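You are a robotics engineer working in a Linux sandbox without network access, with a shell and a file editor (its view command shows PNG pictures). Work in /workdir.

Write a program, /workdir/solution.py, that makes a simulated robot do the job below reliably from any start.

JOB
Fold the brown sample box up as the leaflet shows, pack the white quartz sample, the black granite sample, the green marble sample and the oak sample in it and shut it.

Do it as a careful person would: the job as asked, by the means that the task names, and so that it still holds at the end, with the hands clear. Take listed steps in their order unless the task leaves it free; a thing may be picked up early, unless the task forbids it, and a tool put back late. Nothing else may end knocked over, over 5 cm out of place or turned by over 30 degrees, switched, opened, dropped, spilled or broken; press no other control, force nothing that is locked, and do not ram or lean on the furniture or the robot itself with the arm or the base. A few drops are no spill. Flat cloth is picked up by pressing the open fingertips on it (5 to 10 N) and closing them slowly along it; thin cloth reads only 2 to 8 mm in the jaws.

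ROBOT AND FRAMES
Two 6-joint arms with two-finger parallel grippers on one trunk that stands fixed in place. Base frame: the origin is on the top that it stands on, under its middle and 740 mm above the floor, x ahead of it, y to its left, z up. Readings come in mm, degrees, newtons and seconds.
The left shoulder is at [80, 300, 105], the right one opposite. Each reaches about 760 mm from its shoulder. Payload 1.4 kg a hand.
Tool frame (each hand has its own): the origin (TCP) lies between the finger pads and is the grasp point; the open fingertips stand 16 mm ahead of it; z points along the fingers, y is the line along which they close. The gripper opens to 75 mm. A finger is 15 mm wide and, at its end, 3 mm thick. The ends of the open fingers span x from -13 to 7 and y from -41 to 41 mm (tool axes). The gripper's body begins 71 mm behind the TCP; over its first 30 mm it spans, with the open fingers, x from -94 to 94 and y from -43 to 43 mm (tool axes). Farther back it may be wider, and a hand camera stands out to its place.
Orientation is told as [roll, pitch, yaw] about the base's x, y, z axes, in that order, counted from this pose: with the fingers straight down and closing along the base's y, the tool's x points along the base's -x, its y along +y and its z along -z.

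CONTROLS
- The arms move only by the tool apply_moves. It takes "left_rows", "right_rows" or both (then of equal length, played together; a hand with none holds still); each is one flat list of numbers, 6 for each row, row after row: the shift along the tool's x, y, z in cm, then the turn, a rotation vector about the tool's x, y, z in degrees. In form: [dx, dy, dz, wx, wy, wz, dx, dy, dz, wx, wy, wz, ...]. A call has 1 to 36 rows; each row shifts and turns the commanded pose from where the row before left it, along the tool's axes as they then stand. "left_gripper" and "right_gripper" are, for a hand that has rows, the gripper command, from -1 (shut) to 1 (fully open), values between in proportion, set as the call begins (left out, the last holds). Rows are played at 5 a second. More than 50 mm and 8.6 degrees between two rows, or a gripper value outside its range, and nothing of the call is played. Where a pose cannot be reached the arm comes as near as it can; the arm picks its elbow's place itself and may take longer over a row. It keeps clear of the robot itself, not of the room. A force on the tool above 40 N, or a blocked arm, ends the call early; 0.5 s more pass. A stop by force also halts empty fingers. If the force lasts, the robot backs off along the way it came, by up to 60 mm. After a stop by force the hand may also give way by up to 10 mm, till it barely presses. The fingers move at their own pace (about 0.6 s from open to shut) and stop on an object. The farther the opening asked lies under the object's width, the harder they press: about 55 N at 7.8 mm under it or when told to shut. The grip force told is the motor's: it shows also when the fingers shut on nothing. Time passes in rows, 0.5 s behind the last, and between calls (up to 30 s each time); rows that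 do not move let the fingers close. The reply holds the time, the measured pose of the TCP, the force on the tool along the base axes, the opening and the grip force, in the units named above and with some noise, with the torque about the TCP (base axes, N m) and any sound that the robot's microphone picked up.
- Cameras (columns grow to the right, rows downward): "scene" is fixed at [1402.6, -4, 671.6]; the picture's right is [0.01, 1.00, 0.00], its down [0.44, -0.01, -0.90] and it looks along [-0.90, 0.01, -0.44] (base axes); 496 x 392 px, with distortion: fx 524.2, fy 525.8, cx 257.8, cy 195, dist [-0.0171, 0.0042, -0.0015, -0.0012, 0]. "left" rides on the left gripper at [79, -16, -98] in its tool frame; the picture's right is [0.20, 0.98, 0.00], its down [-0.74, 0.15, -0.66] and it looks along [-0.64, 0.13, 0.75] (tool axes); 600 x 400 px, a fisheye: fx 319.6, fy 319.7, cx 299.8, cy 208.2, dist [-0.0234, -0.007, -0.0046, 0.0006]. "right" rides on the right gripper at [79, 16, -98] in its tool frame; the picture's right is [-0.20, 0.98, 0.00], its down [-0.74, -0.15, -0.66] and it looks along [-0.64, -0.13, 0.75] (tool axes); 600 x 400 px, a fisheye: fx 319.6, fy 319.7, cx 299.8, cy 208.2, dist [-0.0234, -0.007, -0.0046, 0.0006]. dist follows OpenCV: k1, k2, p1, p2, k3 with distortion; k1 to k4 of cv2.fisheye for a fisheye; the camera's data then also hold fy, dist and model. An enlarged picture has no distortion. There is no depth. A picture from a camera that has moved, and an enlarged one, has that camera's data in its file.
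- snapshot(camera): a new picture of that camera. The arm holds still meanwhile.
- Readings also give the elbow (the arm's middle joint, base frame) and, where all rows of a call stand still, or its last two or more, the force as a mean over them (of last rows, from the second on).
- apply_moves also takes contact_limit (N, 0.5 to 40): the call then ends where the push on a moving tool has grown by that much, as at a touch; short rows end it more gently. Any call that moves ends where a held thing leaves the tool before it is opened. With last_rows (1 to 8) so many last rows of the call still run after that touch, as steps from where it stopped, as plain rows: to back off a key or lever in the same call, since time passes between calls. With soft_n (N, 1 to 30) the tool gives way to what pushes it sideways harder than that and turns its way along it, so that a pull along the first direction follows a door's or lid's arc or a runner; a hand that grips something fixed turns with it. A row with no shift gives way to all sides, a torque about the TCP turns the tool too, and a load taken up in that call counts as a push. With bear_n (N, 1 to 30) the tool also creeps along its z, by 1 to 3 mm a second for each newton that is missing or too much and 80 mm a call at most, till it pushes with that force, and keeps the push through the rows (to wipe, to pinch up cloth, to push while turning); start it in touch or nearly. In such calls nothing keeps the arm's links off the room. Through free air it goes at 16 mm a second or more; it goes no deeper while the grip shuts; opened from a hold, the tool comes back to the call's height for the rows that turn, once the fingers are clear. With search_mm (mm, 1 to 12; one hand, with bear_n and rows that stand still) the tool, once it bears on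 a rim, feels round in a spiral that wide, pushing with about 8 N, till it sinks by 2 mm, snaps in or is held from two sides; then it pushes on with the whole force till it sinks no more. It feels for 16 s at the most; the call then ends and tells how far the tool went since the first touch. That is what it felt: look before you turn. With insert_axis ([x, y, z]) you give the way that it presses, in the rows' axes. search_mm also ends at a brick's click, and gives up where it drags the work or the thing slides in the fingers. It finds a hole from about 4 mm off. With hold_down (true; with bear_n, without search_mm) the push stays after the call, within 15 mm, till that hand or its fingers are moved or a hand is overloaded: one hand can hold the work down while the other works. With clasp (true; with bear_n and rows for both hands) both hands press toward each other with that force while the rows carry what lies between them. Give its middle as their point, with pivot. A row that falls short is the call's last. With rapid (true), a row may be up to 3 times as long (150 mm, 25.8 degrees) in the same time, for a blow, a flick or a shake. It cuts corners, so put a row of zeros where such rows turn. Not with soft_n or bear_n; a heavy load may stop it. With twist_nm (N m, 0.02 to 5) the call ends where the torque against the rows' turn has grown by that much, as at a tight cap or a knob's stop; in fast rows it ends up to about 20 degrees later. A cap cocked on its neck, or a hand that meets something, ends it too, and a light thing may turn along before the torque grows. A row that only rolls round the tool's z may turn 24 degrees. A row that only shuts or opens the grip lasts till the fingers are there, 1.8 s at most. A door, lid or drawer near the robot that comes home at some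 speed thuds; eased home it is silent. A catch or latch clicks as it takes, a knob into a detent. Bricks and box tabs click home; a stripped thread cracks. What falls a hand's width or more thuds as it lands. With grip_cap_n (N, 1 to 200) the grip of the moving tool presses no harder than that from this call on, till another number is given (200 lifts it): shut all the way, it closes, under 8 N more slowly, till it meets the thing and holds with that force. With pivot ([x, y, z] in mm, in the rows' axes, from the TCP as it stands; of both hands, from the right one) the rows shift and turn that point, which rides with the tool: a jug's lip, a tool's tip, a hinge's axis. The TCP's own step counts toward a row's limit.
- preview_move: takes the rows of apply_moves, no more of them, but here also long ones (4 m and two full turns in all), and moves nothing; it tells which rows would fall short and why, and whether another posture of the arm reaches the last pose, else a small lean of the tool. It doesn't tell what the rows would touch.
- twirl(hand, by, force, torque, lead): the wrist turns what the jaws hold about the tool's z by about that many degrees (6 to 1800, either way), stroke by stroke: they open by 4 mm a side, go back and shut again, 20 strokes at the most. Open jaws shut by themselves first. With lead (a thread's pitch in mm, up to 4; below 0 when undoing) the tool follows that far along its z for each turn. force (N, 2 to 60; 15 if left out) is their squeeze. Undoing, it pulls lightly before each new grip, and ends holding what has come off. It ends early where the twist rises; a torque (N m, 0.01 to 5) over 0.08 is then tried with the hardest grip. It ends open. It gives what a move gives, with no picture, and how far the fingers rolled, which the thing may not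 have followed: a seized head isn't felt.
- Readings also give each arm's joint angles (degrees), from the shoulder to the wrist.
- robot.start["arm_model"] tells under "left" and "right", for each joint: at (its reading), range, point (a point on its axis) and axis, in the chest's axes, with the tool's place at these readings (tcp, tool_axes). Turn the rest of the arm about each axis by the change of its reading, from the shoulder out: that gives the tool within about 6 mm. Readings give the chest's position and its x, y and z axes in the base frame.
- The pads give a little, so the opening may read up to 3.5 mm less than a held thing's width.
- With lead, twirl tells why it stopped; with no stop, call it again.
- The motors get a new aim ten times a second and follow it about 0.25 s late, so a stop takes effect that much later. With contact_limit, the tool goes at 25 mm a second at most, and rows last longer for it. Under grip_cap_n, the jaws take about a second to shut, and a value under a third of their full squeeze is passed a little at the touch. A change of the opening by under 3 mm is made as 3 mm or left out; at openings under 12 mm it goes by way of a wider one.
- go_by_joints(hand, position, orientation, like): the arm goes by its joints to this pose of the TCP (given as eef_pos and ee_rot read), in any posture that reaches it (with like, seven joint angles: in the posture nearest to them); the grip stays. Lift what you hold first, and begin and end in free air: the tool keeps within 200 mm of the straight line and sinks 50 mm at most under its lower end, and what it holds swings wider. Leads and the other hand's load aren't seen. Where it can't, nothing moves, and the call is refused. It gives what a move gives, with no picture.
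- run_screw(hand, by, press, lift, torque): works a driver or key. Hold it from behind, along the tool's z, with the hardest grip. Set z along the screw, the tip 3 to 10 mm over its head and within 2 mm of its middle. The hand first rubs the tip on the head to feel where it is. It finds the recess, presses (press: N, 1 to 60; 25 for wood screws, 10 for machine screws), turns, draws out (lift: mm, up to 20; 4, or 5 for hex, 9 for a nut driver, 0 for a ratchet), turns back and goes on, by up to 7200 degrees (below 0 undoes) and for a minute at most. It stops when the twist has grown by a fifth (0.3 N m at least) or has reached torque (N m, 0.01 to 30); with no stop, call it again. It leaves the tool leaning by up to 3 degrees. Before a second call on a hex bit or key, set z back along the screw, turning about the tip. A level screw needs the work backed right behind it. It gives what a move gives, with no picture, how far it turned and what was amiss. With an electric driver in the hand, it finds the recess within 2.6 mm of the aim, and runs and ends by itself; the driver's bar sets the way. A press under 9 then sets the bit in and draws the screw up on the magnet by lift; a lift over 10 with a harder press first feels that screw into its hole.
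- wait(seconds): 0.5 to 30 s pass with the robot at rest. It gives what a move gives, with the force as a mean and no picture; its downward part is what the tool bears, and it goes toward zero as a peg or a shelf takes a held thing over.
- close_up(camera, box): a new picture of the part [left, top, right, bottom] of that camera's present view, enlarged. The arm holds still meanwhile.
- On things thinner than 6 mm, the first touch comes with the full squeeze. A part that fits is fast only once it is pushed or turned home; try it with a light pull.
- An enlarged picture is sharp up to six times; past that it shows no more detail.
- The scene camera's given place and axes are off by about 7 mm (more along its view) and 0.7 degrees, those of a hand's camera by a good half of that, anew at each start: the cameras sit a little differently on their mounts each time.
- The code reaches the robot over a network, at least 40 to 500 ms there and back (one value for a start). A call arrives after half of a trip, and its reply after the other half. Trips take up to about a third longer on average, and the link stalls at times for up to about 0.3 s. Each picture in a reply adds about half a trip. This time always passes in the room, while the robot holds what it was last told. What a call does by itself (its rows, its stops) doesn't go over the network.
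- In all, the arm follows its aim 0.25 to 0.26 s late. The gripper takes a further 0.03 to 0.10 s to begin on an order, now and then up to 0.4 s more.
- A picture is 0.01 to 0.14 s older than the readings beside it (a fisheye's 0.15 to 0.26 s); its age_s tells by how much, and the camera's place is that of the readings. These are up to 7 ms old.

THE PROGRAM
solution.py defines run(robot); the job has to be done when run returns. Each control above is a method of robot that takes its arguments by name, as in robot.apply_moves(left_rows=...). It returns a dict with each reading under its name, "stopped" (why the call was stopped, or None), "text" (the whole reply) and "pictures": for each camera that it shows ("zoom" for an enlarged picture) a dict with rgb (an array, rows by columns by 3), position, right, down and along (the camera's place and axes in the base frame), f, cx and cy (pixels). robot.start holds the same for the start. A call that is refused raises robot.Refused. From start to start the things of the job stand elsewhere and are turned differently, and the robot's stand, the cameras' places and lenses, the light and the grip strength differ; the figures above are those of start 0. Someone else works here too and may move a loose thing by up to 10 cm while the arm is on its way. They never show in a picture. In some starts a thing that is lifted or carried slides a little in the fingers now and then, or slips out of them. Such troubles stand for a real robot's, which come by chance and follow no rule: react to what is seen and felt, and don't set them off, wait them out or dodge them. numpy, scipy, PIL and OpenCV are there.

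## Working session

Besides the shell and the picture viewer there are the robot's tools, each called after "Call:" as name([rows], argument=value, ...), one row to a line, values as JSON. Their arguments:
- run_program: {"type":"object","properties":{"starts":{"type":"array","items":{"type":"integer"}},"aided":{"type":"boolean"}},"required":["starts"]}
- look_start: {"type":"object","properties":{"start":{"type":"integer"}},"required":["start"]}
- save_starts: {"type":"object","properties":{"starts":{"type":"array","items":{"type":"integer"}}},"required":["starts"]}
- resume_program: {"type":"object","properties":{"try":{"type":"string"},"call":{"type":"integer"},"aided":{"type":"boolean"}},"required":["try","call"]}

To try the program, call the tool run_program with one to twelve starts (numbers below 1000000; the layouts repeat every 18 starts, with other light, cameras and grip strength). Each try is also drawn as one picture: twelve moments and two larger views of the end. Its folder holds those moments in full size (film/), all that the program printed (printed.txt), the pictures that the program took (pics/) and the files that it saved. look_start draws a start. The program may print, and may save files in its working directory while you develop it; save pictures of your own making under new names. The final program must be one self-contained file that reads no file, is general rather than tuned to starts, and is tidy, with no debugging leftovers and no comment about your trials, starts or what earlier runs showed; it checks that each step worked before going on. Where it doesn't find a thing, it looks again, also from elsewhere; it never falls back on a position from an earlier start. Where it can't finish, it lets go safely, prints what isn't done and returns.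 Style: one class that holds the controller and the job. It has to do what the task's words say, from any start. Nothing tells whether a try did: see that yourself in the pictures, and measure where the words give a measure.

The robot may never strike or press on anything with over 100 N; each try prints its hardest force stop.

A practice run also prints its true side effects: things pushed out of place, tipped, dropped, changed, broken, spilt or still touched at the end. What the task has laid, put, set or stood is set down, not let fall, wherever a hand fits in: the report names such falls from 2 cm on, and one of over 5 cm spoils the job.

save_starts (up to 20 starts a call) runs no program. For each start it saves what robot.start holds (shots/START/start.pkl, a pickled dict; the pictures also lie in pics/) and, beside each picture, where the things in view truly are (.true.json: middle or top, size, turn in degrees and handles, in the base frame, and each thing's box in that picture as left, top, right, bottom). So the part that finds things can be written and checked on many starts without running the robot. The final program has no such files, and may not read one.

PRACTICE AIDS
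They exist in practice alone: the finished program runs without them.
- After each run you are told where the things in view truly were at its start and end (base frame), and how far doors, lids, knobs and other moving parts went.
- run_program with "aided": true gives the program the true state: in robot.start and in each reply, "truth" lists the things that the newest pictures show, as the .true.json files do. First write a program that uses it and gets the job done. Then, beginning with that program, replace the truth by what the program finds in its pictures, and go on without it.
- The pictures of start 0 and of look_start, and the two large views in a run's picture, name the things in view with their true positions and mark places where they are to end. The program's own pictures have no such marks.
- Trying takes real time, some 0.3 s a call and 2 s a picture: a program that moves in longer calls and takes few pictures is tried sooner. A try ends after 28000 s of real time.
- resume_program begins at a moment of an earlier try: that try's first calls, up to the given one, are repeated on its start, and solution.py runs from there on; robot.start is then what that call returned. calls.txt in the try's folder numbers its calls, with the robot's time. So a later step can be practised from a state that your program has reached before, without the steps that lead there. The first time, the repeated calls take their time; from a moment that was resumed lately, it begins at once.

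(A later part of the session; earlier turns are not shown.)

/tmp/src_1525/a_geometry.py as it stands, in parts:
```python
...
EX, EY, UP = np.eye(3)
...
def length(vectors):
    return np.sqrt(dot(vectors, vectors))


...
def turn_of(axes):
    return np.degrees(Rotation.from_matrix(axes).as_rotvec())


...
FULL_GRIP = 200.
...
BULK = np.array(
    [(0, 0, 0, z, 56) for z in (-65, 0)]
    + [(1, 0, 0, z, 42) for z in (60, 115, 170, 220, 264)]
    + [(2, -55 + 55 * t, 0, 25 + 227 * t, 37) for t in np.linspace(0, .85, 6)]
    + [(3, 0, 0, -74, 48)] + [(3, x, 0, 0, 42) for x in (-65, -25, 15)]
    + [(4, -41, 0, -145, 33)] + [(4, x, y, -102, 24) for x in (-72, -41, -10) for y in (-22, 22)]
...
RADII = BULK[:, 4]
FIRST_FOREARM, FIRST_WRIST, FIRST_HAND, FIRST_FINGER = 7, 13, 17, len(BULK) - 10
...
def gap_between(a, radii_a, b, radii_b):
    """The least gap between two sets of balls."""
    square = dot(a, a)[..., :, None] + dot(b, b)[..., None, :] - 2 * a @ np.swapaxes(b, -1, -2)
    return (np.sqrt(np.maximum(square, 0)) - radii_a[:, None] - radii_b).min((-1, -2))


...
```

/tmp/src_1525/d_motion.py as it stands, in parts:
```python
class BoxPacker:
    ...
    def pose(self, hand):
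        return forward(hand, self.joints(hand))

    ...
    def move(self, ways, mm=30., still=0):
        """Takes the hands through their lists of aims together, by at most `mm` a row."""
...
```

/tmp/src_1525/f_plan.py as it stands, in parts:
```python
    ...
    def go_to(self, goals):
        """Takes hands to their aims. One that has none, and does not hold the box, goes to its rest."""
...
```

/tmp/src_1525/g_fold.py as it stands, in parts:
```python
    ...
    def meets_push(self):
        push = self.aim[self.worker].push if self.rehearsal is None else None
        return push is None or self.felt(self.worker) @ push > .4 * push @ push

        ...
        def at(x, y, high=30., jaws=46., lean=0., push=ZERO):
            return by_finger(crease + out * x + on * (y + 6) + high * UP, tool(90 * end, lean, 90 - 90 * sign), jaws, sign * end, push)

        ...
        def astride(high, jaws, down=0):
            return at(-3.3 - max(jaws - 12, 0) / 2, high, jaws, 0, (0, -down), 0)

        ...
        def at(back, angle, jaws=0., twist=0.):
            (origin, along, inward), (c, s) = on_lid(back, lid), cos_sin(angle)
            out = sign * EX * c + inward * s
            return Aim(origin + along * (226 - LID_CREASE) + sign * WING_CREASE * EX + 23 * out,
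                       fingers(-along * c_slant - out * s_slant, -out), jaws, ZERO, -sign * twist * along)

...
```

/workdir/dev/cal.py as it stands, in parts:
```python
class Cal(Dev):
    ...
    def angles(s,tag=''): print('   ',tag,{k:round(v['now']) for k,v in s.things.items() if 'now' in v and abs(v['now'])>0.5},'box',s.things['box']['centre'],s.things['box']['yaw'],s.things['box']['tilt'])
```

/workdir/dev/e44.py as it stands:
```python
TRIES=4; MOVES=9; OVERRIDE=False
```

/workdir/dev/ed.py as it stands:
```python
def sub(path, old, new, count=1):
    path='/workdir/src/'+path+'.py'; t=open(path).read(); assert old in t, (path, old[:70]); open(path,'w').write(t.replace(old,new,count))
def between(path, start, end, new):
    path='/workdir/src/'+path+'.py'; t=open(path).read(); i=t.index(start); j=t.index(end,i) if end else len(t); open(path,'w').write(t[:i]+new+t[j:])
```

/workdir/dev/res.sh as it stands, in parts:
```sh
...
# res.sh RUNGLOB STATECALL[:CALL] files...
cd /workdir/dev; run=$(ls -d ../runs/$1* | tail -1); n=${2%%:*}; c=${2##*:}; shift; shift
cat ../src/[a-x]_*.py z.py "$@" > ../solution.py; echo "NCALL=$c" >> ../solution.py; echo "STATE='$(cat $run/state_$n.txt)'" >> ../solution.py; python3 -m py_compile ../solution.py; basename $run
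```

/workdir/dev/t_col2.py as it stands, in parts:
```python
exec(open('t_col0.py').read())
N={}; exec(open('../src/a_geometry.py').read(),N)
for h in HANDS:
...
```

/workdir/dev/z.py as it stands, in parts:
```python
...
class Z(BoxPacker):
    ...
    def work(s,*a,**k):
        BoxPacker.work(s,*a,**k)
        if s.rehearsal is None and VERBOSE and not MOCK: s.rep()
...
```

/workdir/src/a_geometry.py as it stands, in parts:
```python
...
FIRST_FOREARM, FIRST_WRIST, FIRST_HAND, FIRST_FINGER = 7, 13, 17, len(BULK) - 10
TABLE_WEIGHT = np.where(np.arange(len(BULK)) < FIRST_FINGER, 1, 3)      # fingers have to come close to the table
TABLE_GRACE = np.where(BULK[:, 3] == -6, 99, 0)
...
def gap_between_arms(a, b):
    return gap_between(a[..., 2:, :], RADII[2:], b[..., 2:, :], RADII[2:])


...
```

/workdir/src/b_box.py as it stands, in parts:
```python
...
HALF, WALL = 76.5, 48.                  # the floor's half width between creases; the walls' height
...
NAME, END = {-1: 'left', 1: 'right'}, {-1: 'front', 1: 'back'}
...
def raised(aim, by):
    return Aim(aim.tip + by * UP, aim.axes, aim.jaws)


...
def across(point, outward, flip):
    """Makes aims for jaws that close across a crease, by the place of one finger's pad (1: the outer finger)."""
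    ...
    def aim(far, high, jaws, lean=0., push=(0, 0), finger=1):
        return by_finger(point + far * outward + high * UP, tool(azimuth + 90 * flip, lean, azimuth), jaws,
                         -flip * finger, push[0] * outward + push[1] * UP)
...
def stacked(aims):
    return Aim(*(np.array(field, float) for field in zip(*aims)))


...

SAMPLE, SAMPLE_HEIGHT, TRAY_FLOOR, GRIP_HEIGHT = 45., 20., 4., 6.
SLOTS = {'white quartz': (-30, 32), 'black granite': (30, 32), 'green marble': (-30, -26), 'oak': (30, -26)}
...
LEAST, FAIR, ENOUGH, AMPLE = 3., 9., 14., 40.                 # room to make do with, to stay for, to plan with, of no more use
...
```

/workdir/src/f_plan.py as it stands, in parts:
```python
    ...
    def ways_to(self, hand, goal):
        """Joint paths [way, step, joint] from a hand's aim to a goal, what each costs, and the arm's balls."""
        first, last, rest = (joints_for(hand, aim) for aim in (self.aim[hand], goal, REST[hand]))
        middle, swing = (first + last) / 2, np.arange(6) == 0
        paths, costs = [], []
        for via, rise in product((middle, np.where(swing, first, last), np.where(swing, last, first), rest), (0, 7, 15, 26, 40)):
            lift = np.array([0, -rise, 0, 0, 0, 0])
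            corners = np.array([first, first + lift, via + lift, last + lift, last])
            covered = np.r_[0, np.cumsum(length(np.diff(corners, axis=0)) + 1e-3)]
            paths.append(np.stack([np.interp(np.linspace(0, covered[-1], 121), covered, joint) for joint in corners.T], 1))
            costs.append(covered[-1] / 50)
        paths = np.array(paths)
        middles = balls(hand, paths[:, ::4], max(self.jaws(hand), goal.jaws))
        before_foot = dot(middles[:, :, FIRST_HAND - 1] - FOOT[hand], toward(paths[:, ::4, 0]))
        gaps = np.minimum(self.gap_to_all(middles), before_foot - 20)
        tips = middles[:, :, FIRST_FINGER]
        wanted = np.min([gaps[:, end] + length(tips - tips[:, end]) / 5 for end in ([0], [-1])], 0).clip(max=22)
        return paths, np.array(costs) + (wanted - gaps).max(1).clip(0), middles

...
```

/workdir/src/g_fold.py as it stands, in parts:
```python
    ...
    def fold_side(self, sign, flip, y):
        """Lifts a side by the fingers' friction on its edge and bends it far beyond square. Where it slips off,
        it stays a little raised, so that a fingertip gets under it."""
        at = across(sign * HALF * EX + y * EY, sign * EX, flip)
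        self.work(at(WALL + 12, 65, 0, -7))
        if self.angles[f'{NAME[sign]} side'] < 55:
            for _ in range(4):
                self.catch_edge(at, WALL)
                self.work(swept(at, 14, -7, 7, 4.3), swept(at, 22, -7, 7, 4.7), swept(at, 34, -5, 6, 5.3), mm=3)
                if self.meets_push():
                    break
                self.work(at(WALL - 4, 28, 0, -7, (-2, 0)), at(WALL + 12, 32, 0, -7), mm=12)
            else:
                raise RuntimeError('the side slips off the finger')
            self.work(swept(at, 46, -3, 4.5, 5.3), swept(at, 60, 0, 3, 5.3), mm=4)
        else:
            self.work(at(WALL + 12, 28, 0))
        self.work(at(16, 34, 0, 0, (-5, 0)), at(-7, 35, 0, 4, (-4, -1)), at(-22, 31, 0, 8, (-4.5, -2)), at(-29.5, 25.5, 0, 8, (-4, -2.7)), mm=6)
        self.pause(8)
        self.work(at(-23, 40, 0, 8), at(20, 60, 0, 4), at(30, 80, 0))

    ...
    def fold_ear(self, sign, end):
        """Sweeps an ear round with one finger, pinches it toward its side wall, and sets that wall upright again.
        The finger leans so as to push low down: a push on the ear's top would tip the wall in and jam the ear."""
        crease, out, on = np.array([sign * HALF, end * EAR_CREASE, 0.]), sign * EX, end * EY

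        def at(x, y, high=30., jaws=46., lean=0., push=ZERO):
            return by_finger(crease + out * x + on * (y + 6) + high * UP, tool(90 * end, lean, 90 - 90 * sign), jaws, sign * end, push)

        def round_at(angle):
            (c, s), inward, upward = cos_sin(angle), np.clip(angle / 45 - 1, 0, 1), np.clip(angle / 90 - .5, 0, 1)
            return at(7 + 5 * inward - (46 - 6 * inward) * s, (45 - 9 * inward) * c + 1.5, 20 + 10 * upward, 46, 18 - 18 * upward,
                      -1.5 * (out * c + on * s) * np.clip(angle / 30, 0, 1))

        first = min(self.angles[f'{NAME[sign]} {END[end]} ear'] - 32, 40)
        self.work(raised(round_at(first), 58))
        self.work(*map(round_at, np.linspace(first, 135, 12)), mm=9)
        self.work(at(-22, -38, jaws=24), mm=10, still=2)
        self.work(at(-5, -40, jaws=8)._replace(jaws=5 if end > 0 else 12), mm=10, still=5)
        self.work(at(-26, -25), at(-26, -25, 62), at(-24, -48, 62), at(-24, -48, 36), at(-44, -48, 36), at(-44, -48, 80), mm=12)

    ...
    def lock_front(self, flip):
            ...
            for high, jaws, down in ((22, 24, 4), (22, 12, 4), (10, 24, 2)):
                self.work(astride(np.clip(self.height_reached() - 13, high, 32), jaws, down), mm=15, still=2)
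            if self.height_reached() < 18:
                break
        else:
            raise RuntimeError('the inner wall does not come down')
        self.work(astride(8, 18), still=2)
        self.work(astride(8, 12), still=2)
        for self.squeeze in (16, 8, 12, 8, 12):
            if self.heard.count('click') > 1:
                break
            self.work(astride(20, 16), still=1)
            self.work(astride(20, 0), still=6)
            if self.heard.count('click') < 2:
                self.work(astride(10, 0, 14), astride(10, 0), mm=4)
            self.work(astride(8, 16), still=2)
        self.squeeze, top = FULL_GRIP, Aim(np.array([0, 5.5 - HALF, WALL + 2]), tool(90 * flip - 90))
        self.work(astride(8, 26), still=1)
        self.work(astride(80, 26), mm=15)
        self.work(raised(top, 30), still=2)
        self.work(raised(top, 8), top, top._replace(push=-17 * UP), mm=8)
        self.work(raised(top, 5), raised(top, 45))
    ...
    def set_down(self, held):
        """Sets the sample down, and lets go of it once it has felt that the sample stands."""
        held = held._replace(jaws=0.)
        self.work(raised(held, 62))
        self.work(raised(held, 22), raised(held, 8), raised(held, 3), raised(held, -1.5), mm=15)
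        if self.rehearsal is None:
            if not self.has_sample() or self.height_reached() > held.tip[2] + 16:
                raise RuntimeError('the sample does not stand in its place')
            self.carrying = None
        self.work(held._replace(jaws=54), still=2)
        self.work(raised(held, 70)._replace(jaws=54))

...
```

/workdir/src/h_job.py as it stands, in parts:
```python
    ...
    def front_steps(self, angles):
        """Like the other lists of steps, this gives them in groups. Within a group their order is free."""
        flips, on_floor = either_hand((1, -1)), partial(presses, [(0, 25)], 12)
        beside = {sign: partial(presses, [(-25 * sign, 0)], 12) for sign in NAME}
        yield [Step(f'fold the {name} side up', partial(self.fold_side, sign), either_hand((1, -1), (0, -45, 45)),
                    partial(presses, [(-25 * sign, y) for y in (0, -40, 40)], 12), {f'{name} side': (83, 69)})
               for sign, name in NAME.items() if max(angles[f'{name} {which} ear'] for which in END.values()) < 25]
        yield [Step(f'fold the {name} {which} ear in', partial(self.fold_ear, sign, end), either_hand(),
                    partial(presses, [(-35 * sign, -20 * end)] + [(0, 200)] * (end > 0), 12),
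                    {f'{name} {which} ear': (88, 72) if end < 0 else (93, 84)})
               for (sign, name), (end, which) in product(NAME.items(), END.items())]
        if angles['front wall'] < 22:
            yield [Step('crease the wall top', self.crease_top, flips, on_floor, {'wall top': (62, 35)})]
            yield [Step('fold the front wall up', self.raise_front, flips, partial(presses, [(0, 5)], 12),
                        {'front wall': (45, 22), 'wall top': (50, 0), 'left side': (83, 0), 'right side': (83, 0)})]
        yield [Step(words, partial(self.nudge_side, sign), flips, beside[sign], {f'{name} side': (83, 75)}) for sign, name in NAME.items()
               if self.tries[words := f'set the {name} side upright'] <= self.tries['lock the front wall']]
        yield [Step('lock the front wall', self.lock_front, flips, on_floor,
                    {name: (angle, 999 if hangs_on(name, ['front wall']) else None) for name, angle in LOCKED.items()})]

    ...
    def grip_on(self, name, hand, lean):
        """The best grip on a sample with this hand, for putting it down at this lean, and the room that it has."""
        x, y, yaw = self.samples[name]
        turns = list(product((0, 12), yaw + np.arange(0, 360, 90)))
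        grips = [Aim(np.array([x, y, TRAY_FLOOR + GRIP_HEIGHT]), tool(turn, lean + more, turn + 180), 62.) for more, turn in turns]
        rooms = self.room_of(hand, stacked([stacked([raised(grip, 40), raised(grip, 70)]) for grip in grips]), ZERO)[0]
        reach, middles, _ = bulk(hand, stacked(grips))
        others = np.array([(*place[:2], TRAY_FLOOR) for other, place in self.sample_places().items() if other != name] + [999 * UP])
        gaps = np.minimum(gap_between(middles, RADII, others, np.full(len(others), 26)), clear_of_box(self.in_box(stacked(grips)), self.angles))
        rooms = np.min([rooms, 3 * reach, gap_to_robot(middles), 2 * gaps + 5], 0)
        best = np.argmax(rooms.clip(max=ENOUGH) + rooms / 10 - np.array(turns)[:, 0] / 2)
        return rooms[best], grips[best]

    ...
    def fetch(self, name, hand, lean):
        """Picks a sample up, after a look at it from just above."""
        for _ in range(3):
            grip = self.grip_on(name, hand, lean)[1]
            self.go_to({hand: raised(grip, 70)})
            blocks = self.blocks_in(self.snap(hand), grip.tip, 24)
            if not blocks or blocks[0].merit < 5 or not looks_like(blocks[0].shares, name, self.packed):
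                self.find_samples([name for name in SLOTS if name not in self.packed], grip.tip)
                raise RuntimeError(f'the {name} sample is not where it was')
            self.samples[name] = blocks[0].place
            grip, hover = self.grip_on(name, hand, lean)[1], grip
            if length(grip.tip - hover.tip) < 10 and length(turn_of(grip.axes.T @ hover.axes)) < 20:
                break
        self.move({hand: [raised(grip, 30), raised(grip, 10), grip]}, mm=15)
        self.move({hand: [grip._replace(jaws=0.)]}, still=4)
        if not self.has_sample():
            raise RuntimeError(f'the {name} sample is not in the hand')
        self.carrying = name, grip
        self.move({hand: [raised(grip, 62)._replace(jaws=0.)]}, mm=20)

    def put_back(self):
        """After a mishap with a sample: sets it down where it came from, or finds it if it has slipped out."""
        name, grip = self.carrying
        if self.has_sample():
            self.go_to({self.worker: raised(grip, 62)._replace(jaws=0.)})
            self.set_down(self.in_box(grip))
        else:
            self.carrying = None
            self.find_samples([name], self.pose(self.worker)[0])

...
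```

View /tmp/v.png

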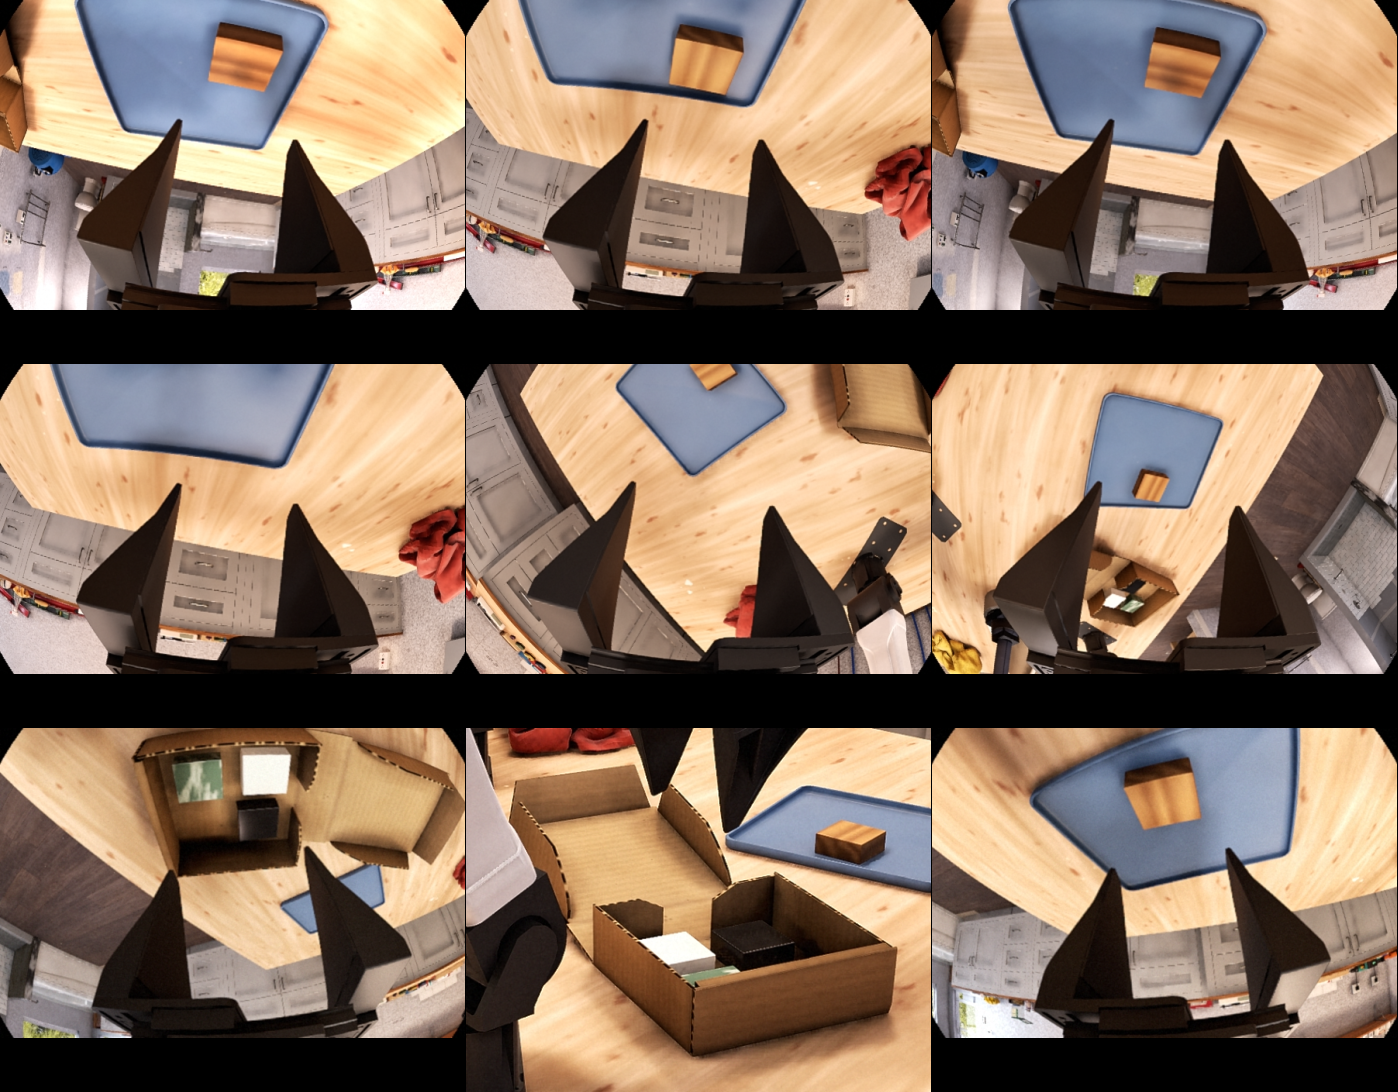

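```bash
cd /workdir; cat > /tmp/ed2.py <<'EOF'
import sys
sys.path.insert(0,'/workdir/dev')
from ed import *
sub('a_geometry', """TABLE_WEIGHT = """, """BERTHS = RADII + 45 * (np.arange(len(BULK)) == FIRST_FOREARM)           # the robot keeps each arm well off the other's elbow
TABLE_WEIGHT = """)
sub('a_geometry', "gap_between(a[..., 2:, :], RADII[2:], b[..., 2:, :], RADII[2:])", "gap_between(a[..., 2:, :], BERTHS[2:], b[..., 2:, :], BERTHS[2:])")
sub('g_fold', """        at = across(sign * HALF * EX + y * EY, sign * EX, flip)
        self.work(at(WALL + 12, 65, 0, -7))
        if self.angles[f'{NAME[sign]} side'] < 55:
""", """        at, first = across(sign * HALF * EX + y * EY, sign * EX, flip), self.angles[f'{NAME[sign]} side']
        self.work(at(WALL + 12, 65, 0, -7))
        if first < 55:
""")
sub('g_fold', "                if self.meets_push():\n", "                if first > 25 or self.meets_push():\n")
sub('g_fold', "jaws=5 if end > 0 else 12)", "jaws=5 if end > 0 else 21)")
sub('h_job', "(88, 72) if end < 0", "(82, 68) if end < 0")
sub('g_fold', """        for self.squeeze in (16, 8, 12, 8, 12):
            if self.heard.count('click') > 1:
                break
            self.work(astride(20, 16), still=1)
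            self.work(astride(20, 0), still=6)
""", """        for light in (16, 8, 12, 8, 12, 16, 12):
            if self.heard.count('click') > 1:
                break
            self.work(astride(20, 16), still=1)
            for self.squeeze in (FULL_GRIP, light):
                self.work(astride(20, 0), still=3)
""")
sub('g_fold', """        self.work(raised(held, 62))
        self.work(raised(held, 22), raised(held, 8), raised(held, 3), raised(held, -1.5), mm=15)
""", """        self.work(raised(held, CARRYING_HEIGHT))
        self.work(raised(held, 22), raised(held, 8), raised(held, 3), raised(held, -1.5)._replace(push=-UP), mm=15)
""")
sub('b_box', "SAMPLE, SAMPLE_HEIGHT, TRAY_FLOOR, GRIP_HEIGHT = 45., 20., 4., 6.", "SAMPLE, SAMPLE_HEIGHT, TRAY_FLOOR, GRIP_HEIGHT, CARRYING_HEIGHT = 45., 20., 4., 6., 80.")
sub('h_job', "stacked([raised(grip, 40), raised(grip, 70)])", "stacked([raised(grip, 40), raised(grip, CARRYING_HEIGHT)])")
sub('h_job', """        best = np.argmax(rooms.clip(max=ENOUGH) + rooms / 10 - np.array(turns)[:, 0] / 2)
""", """        detours = length(turn_of(self.aim[hand].axes.T @ stacked(grips).axes))
        best = np.argmax(rooms.clip(max=ENOUGH) + rooms / 10 - np.array(turns)[:, 0] / 2 - detours / 40)
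""")
sub('h_job', '''"""Picks a sample up, after a look at it from just above."""''', '''"""Picks a sample up, after a look at it from just above. The open fingers feel for what it lies on."""''')
sub('h_job', """        self.move({hand: [raised(grip, 30), raised(grip, 10), grip]}, mm=15)
        self.move({hand: [grip._replace(jaws=0.)]}, still=4)
""", """        self.move({hand: [raised(grip, 30), raised(grip, 10), grip, raised(grip, -GRIP_HEIGHT - 2)._replace(push=-2.5 * UP)]}, mm=15)
        grip = raised(grip, self.pose(hand)[0][2] + GRIP_HEIGHT - grip.tip[2])
        self.move({hand: [grip]})
        self.move({hand: [grip._replace(jaws=0.)]}, still=4)
""")
sub('h_job', "self.move({hand: [raised(grip, 62)._replace(jaws=0.)]}, mm=20)", "self.move({hand: [raised(grip, CARRYING_HEIGHT)._replace(jaws=0.)]}, mm=20)")
sub('h_job', "self.go_to({self.worker: raised(grip, 62)._replace(jaws=0.)})", "self.go_to({self.worker: raised(grip, CARRYING_HEIGHT)._replace(jaws=0.)})")
sub('f_plan', "for end in ([0], [-1])], 0).clip(max=22)", "for end in ([0], [-1])], 0).clip(max=38 if self.carrying else 22)")
EOF
python3 /tmp/ed2.py; grep -n 'op{s.jaws(h):.0f}' dev/z.py | cut -c1-50; sed -i "s/op{s.jaws(h):.0f}\"/op{s.jaws(h):.0f}\"+(f\" g{s.reading[h+'_finger_force']:.0f}\" if s.reading[h+'_finger_force']>3 else '')/" dev/z.py; cat dev/res.sh; cat dev/e45.py; echo "TRIES=2; MOVES=9; OVERRIDE=False; STEPS=1" > dev/e56.py; dev/res.sh 107_start100 253 e56.py
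```

```text
77:        s.say('  ',f"{FM((s.pose(h)[0]-o)@B)} e
#!/bin/bash
# res.sh RUNGLOB STATECALL[:CALL] files...
cd /workdir/dev; run=$(ls -d ../runs/$1* | tail -1); n=${2%%:*}; c=${2##*:}; shift; shift
cat ../src/[a-x]_*.py z.py "$@" > ../solution.py; echo "NCALL=$c" >> ../solution.py; echo "STATE='$(cat $run/state_$n.txt)'" >> ../solution.py; python3 -m py_compile ../solution.py; basename $run
TRIES=3; MOVES=9; OVERRIDE=False; STOP_AT='back wall'
107_start100
```

Call:
resume_program(try="107_start100", call=253, aided=true)

```text
start 100: the program ran to its end; ended at 681 s after 45 calls; force stops 0; side effects: none; picture: runs/109_start100/film.png
truly, at the start (base frame, mm): brown sample box middle [245.0, -124.0, 2.0], turned 178.0 degrees; white quartz sample middle [502.0, 89.0, 14.0], turned 172.0 degrees; brown sample box inside top [245.0, -126.0, 3.0], turned 178.0 degrees; black granite sample middle [429.0, 191.0, 14.0], turned 172.0 degrees; green marble sample middle [422.0, 95.0, 14.0], turned 180.0 degrees; oak sample middle [509.0, 185.0, 14.0], turned 173.0 degrees; brown sample box left lid wing middle [327.0, -327.0, 2.0], turned to 0.0 degrees (shut 90.0, open 0.0); brown sample box left back ear middle [341.0, -228.0, 2.0], turned to 0.0 degrees (shut 90.0, open 0.0); brown sample box lid middle [237.0, -320.0, 2.0], turned to 0.0 degrees (shut 90.0, open 0.0); blue sample tray middle [465.0, 140.0, 6.0], turned 176.0 degrees; brown sample box back wall middle [241.0, -225.0, 2.0], turned to -0.0 degrees (shut 90.0, open 0.0); brown sample box left side middle [345.0, -128.0, 2.0], turned to -0.0 degrees (shut 90.0, open 0.0); brown sample box lid flap middle [233.0, -411.0, 2.0], turned to 0.0 degrees (shut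 90.0, open 0.0); red t-shirt middle [184.0, 425.0, 34.0], its own corners (two of the hem, then the upper outer ends) [[221.0, 431.0, 1.0], [173.0, 397.0, 1.0], [140.0, 336.0, 1.0], [189.0, 491.0, 1.0]], the middle of its top edge [157.0, 403.0, 60.0], 17% lying open; brown sample box right lid wing middle [146.0, -320.0, 2.0], turned to 0.0 degrees (shut 90.0, open 0.0); brown sample box right back ear middle [140.0, -220.0, 2.0], turned to 0.0 degrees (shut 90.0, open 0.0)
truly, at the end (base frame, mm): brown sample box middle [222.0, 105.0, 2.0], turned -168.0 degrees; white quartz sample middle [502.0, 89.0, 14.0], turned 172.0 degrees; brown sample box inside top [223.0, 103.0, 3.0], turned -168.0 degrees; black granite sample middle [429.0, 191.0, 14.0], turned 172.0 degrees; green marble sample middle [422.0, 95.0, 14.0], turned 180.0 degrees; oak sample middle [509.0, 185.0, 14.0], turned 173.0 degrees; brown sample box right back ear middle [188.0, 24.0, 26.0], turned to 92.3 degrees (shut 90.0, open 0.0); brown sample box back wall middle [243.0, 6.0, 2.0], turned to 0.0 degrees (shut 90.0, open 0.0); brown sample box left back ear middle [286.0, 44.0, 26.0], turned to 91.3 degrees (shut 90.0, open 0.0); brown sample box right side middle [147.0, 89.0, 26.0], turned to 89.0 degrees (shut 90.0, open 0.0); brown sample box right lid wing middle [174.0, -108.0, 2.0], turned to 0.2 degrees (shut 90.0, open 0.0); brown sample box lid middle [262.0, -87.0, 2.0], turned to -0.0 degrees (shut 90.0, open 0.0); brown sample box left side middle [298.0, 121.0, 26.0], turned to 89.0 degrees (shut 90.0, open 0.0); brown sample box wall top middle [208.0, 177.0, 50.0], turned to 85.2 degrees (shut 90.0, open 0.0); brown sample box right front ear middle [161.0, 167.0,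 26.0], turned to 89.6 degrees (shut 90.0, open 0.0); brown sample box left lid wing middle [351.0, -72.0, 2.0], turned to 0.3 degrees (shut 90.0, open 0.0)
truly, parts that move: brown sample box left lid wing turns from 90 (shut) to 0 (open) degrees: 0 at the start, 0 to 0.5 on the way, 0.3 at the end; brown sample box left back ear turns from 90 (shut) to 0 (open) degrees: 0 at the start, -4.8 to 172 on the way, 91.3 at the end; brown sample box lid turns from 90 (shut) to 0 (open) degrees: 0 at the start, -0.2 to 0.5 on the way, -0 at the end; brown sample box back wall turns from 90 (shut) to 0 (open) degrees: -0 at the start, -1.1 to 0.1 on the way, 0 at the end; brown sample box left side turns from 90 (shut) to 0 (open) degrees: -0 at the start, -0 to 136.8 on the way, 89 at the end; brown sample box lid flap turns from 90 (shut) to 0 (open) degrees: 0 at the start, 0 to 0.2 on the way, 0.2 at the end; brown sample box right lid wing turns from 90 (shut) to 0 (open) degrees: 0 at the start, 0 to 0.2 on the way, 0.2 at the end; brown sample box right back ear turns from 90 (shut) to 0 (open) degrees: 0 at the start, -5.1 to 172.1 on the way, 92.3 at the end
END {'lock the front wall': 1} after lock the front wall
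```

```bash
cd /workdir; tail -n +15 runs/109_start100/log.txt | cut -c1-135
```

```text
[270 636s]    14,-65,26 e2,0,-0 F-1,-1,-8 op38 H-2,-2,-14 | WT=97 IW=39 LFE=93 RFE=92 | box -3,-4,-0
[271 637s]    12,-66,25 e0,2,3 F0,-0,-6 op24 H-1,-2,-14 | IW=51 | box -3,-4,-0
[272 639s]    13,-69,25 e1,4,3 F-0,-0,-7 op17 g31 H-1,-2,-14 | WT=88 IW=74 LS=89 RS=89 | box -3,-4,-0
[273 640s]    12,-66,16 e0,1,4 F0,0,-6 op24 H-1,-2,-14 | WT=93 IW=64 LFE=90 RFE=90 | box -3,-4,-0
[274 642s]    13,-67,16 e1,3,8 F0,0,-8 op20 g12 H-1,-2,-14 | WT=84 IW=79 | box -3,-4,-0
[275 644s] STOPPED stopped in row 3 (left hand): the held thing left the tool; the commanded pose is now the measured one
[276 645s]    11,-72,10 e-1,1,2 F0,0,-2 op12 H-1,-2,-14 | WT=76 IW=102 | box -3,-4,1
[277 646s]    13,-72,18 e1,-1,-2 F-0,-0,2 op16 H-2,-2,-14 | | box -3,-4,1
[278 647s]    13,-73,18 e1,0,-2 F-0,-0,2 op8 g57 H-2,-2,-14 | | box -3,-4,1
[279 648s]    13,-73,18 e1,-0,-2 F-0,-0,2 op9 g20 H-2,-2,-14 | | box -3,-4,1
[280 651s]    13,-73,17 e1,0,7 F0,1,-8 op9 g21 H-2,-2,-14 | | box -3,-4,1
[281 652s]    12,-71,7 e0,0,-1 F-0,-0,1 op16 H-2,-2,-14 | | box -3,-4,1
[282 653s]    13,-71,19 e1,-0,-1 F-0,-0,2 op16 H-2,-2,-14 | | box -3,-4,1
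[283 654s]    12,-73,19 e0,0,-1 F-0,-0,1 op8 g57 H-2,-2,-14 | | box -3,-4,1
[284 656s]    12,-73,19 e0,0,-1 F-0,-0,1 op9 g10 H-2,-2,-14 | WT=79 | box -3,-4,1
[285 658s] heard: click, click
[285 658s]    12,-73,14 e0,0,4 F0,0,-4 op9 g10 H-2,-2,-14 | WT=82 IW=99 | box -3,-4,1
[286 659s]    11,-69,10 e-1,2,2 F0,0,-2 op16 H-2,-2,-14 | | box -3,-4,1
[287 660s]    13,-66,8 e1,0,-0 F-0,-0,1 op26 H-2,-2,-14 | | box -3,-4,1
[288 661s]    10,-67,77 e-2,-1,-3 F0,-0,2 op26 H-1,-2,-14 | | box -3,-4,1
[289 663s]    -1,-71,80 e-1,-0,-0 F0,0,0 op0 g40 H-2,-2,-14 | | box -3,-4,1
[290 665s]    -2,-70,51 e-2,1,1 F0,-0,-18 op0 g41 H-2,-2,-14 | WT=85 IW=94 | box -3,-4,1
[291 667s]    1,-70,95 e1,1,0 F-0,-0,-0 op0 g41 H-1,-2,-14 | | box -3,-4,1
[298 680s] track at 222,105,-168 err -1,-4,-1 s0.61/159 r0.50/301
[298 680s] measure True 2 s0.61/159 r0.51/301
[298 680s] inspect at 222,105,-168 err -1,-4,-1 s0.61/159 r0.51/301
[298 680s] STEP fold the back wall up 1 cpu 5
[298 680s] END cpu 5
```

```bash
cd /workdir; sed -i 's/for light in (16, 8, 12, 8, 12, 16, 12):/for light in (8, 12, 8, 16, 8, 12, 8):/' src/g_fold.py; dev/mk.sh z.py e44.py
```

```text
(no output)
```

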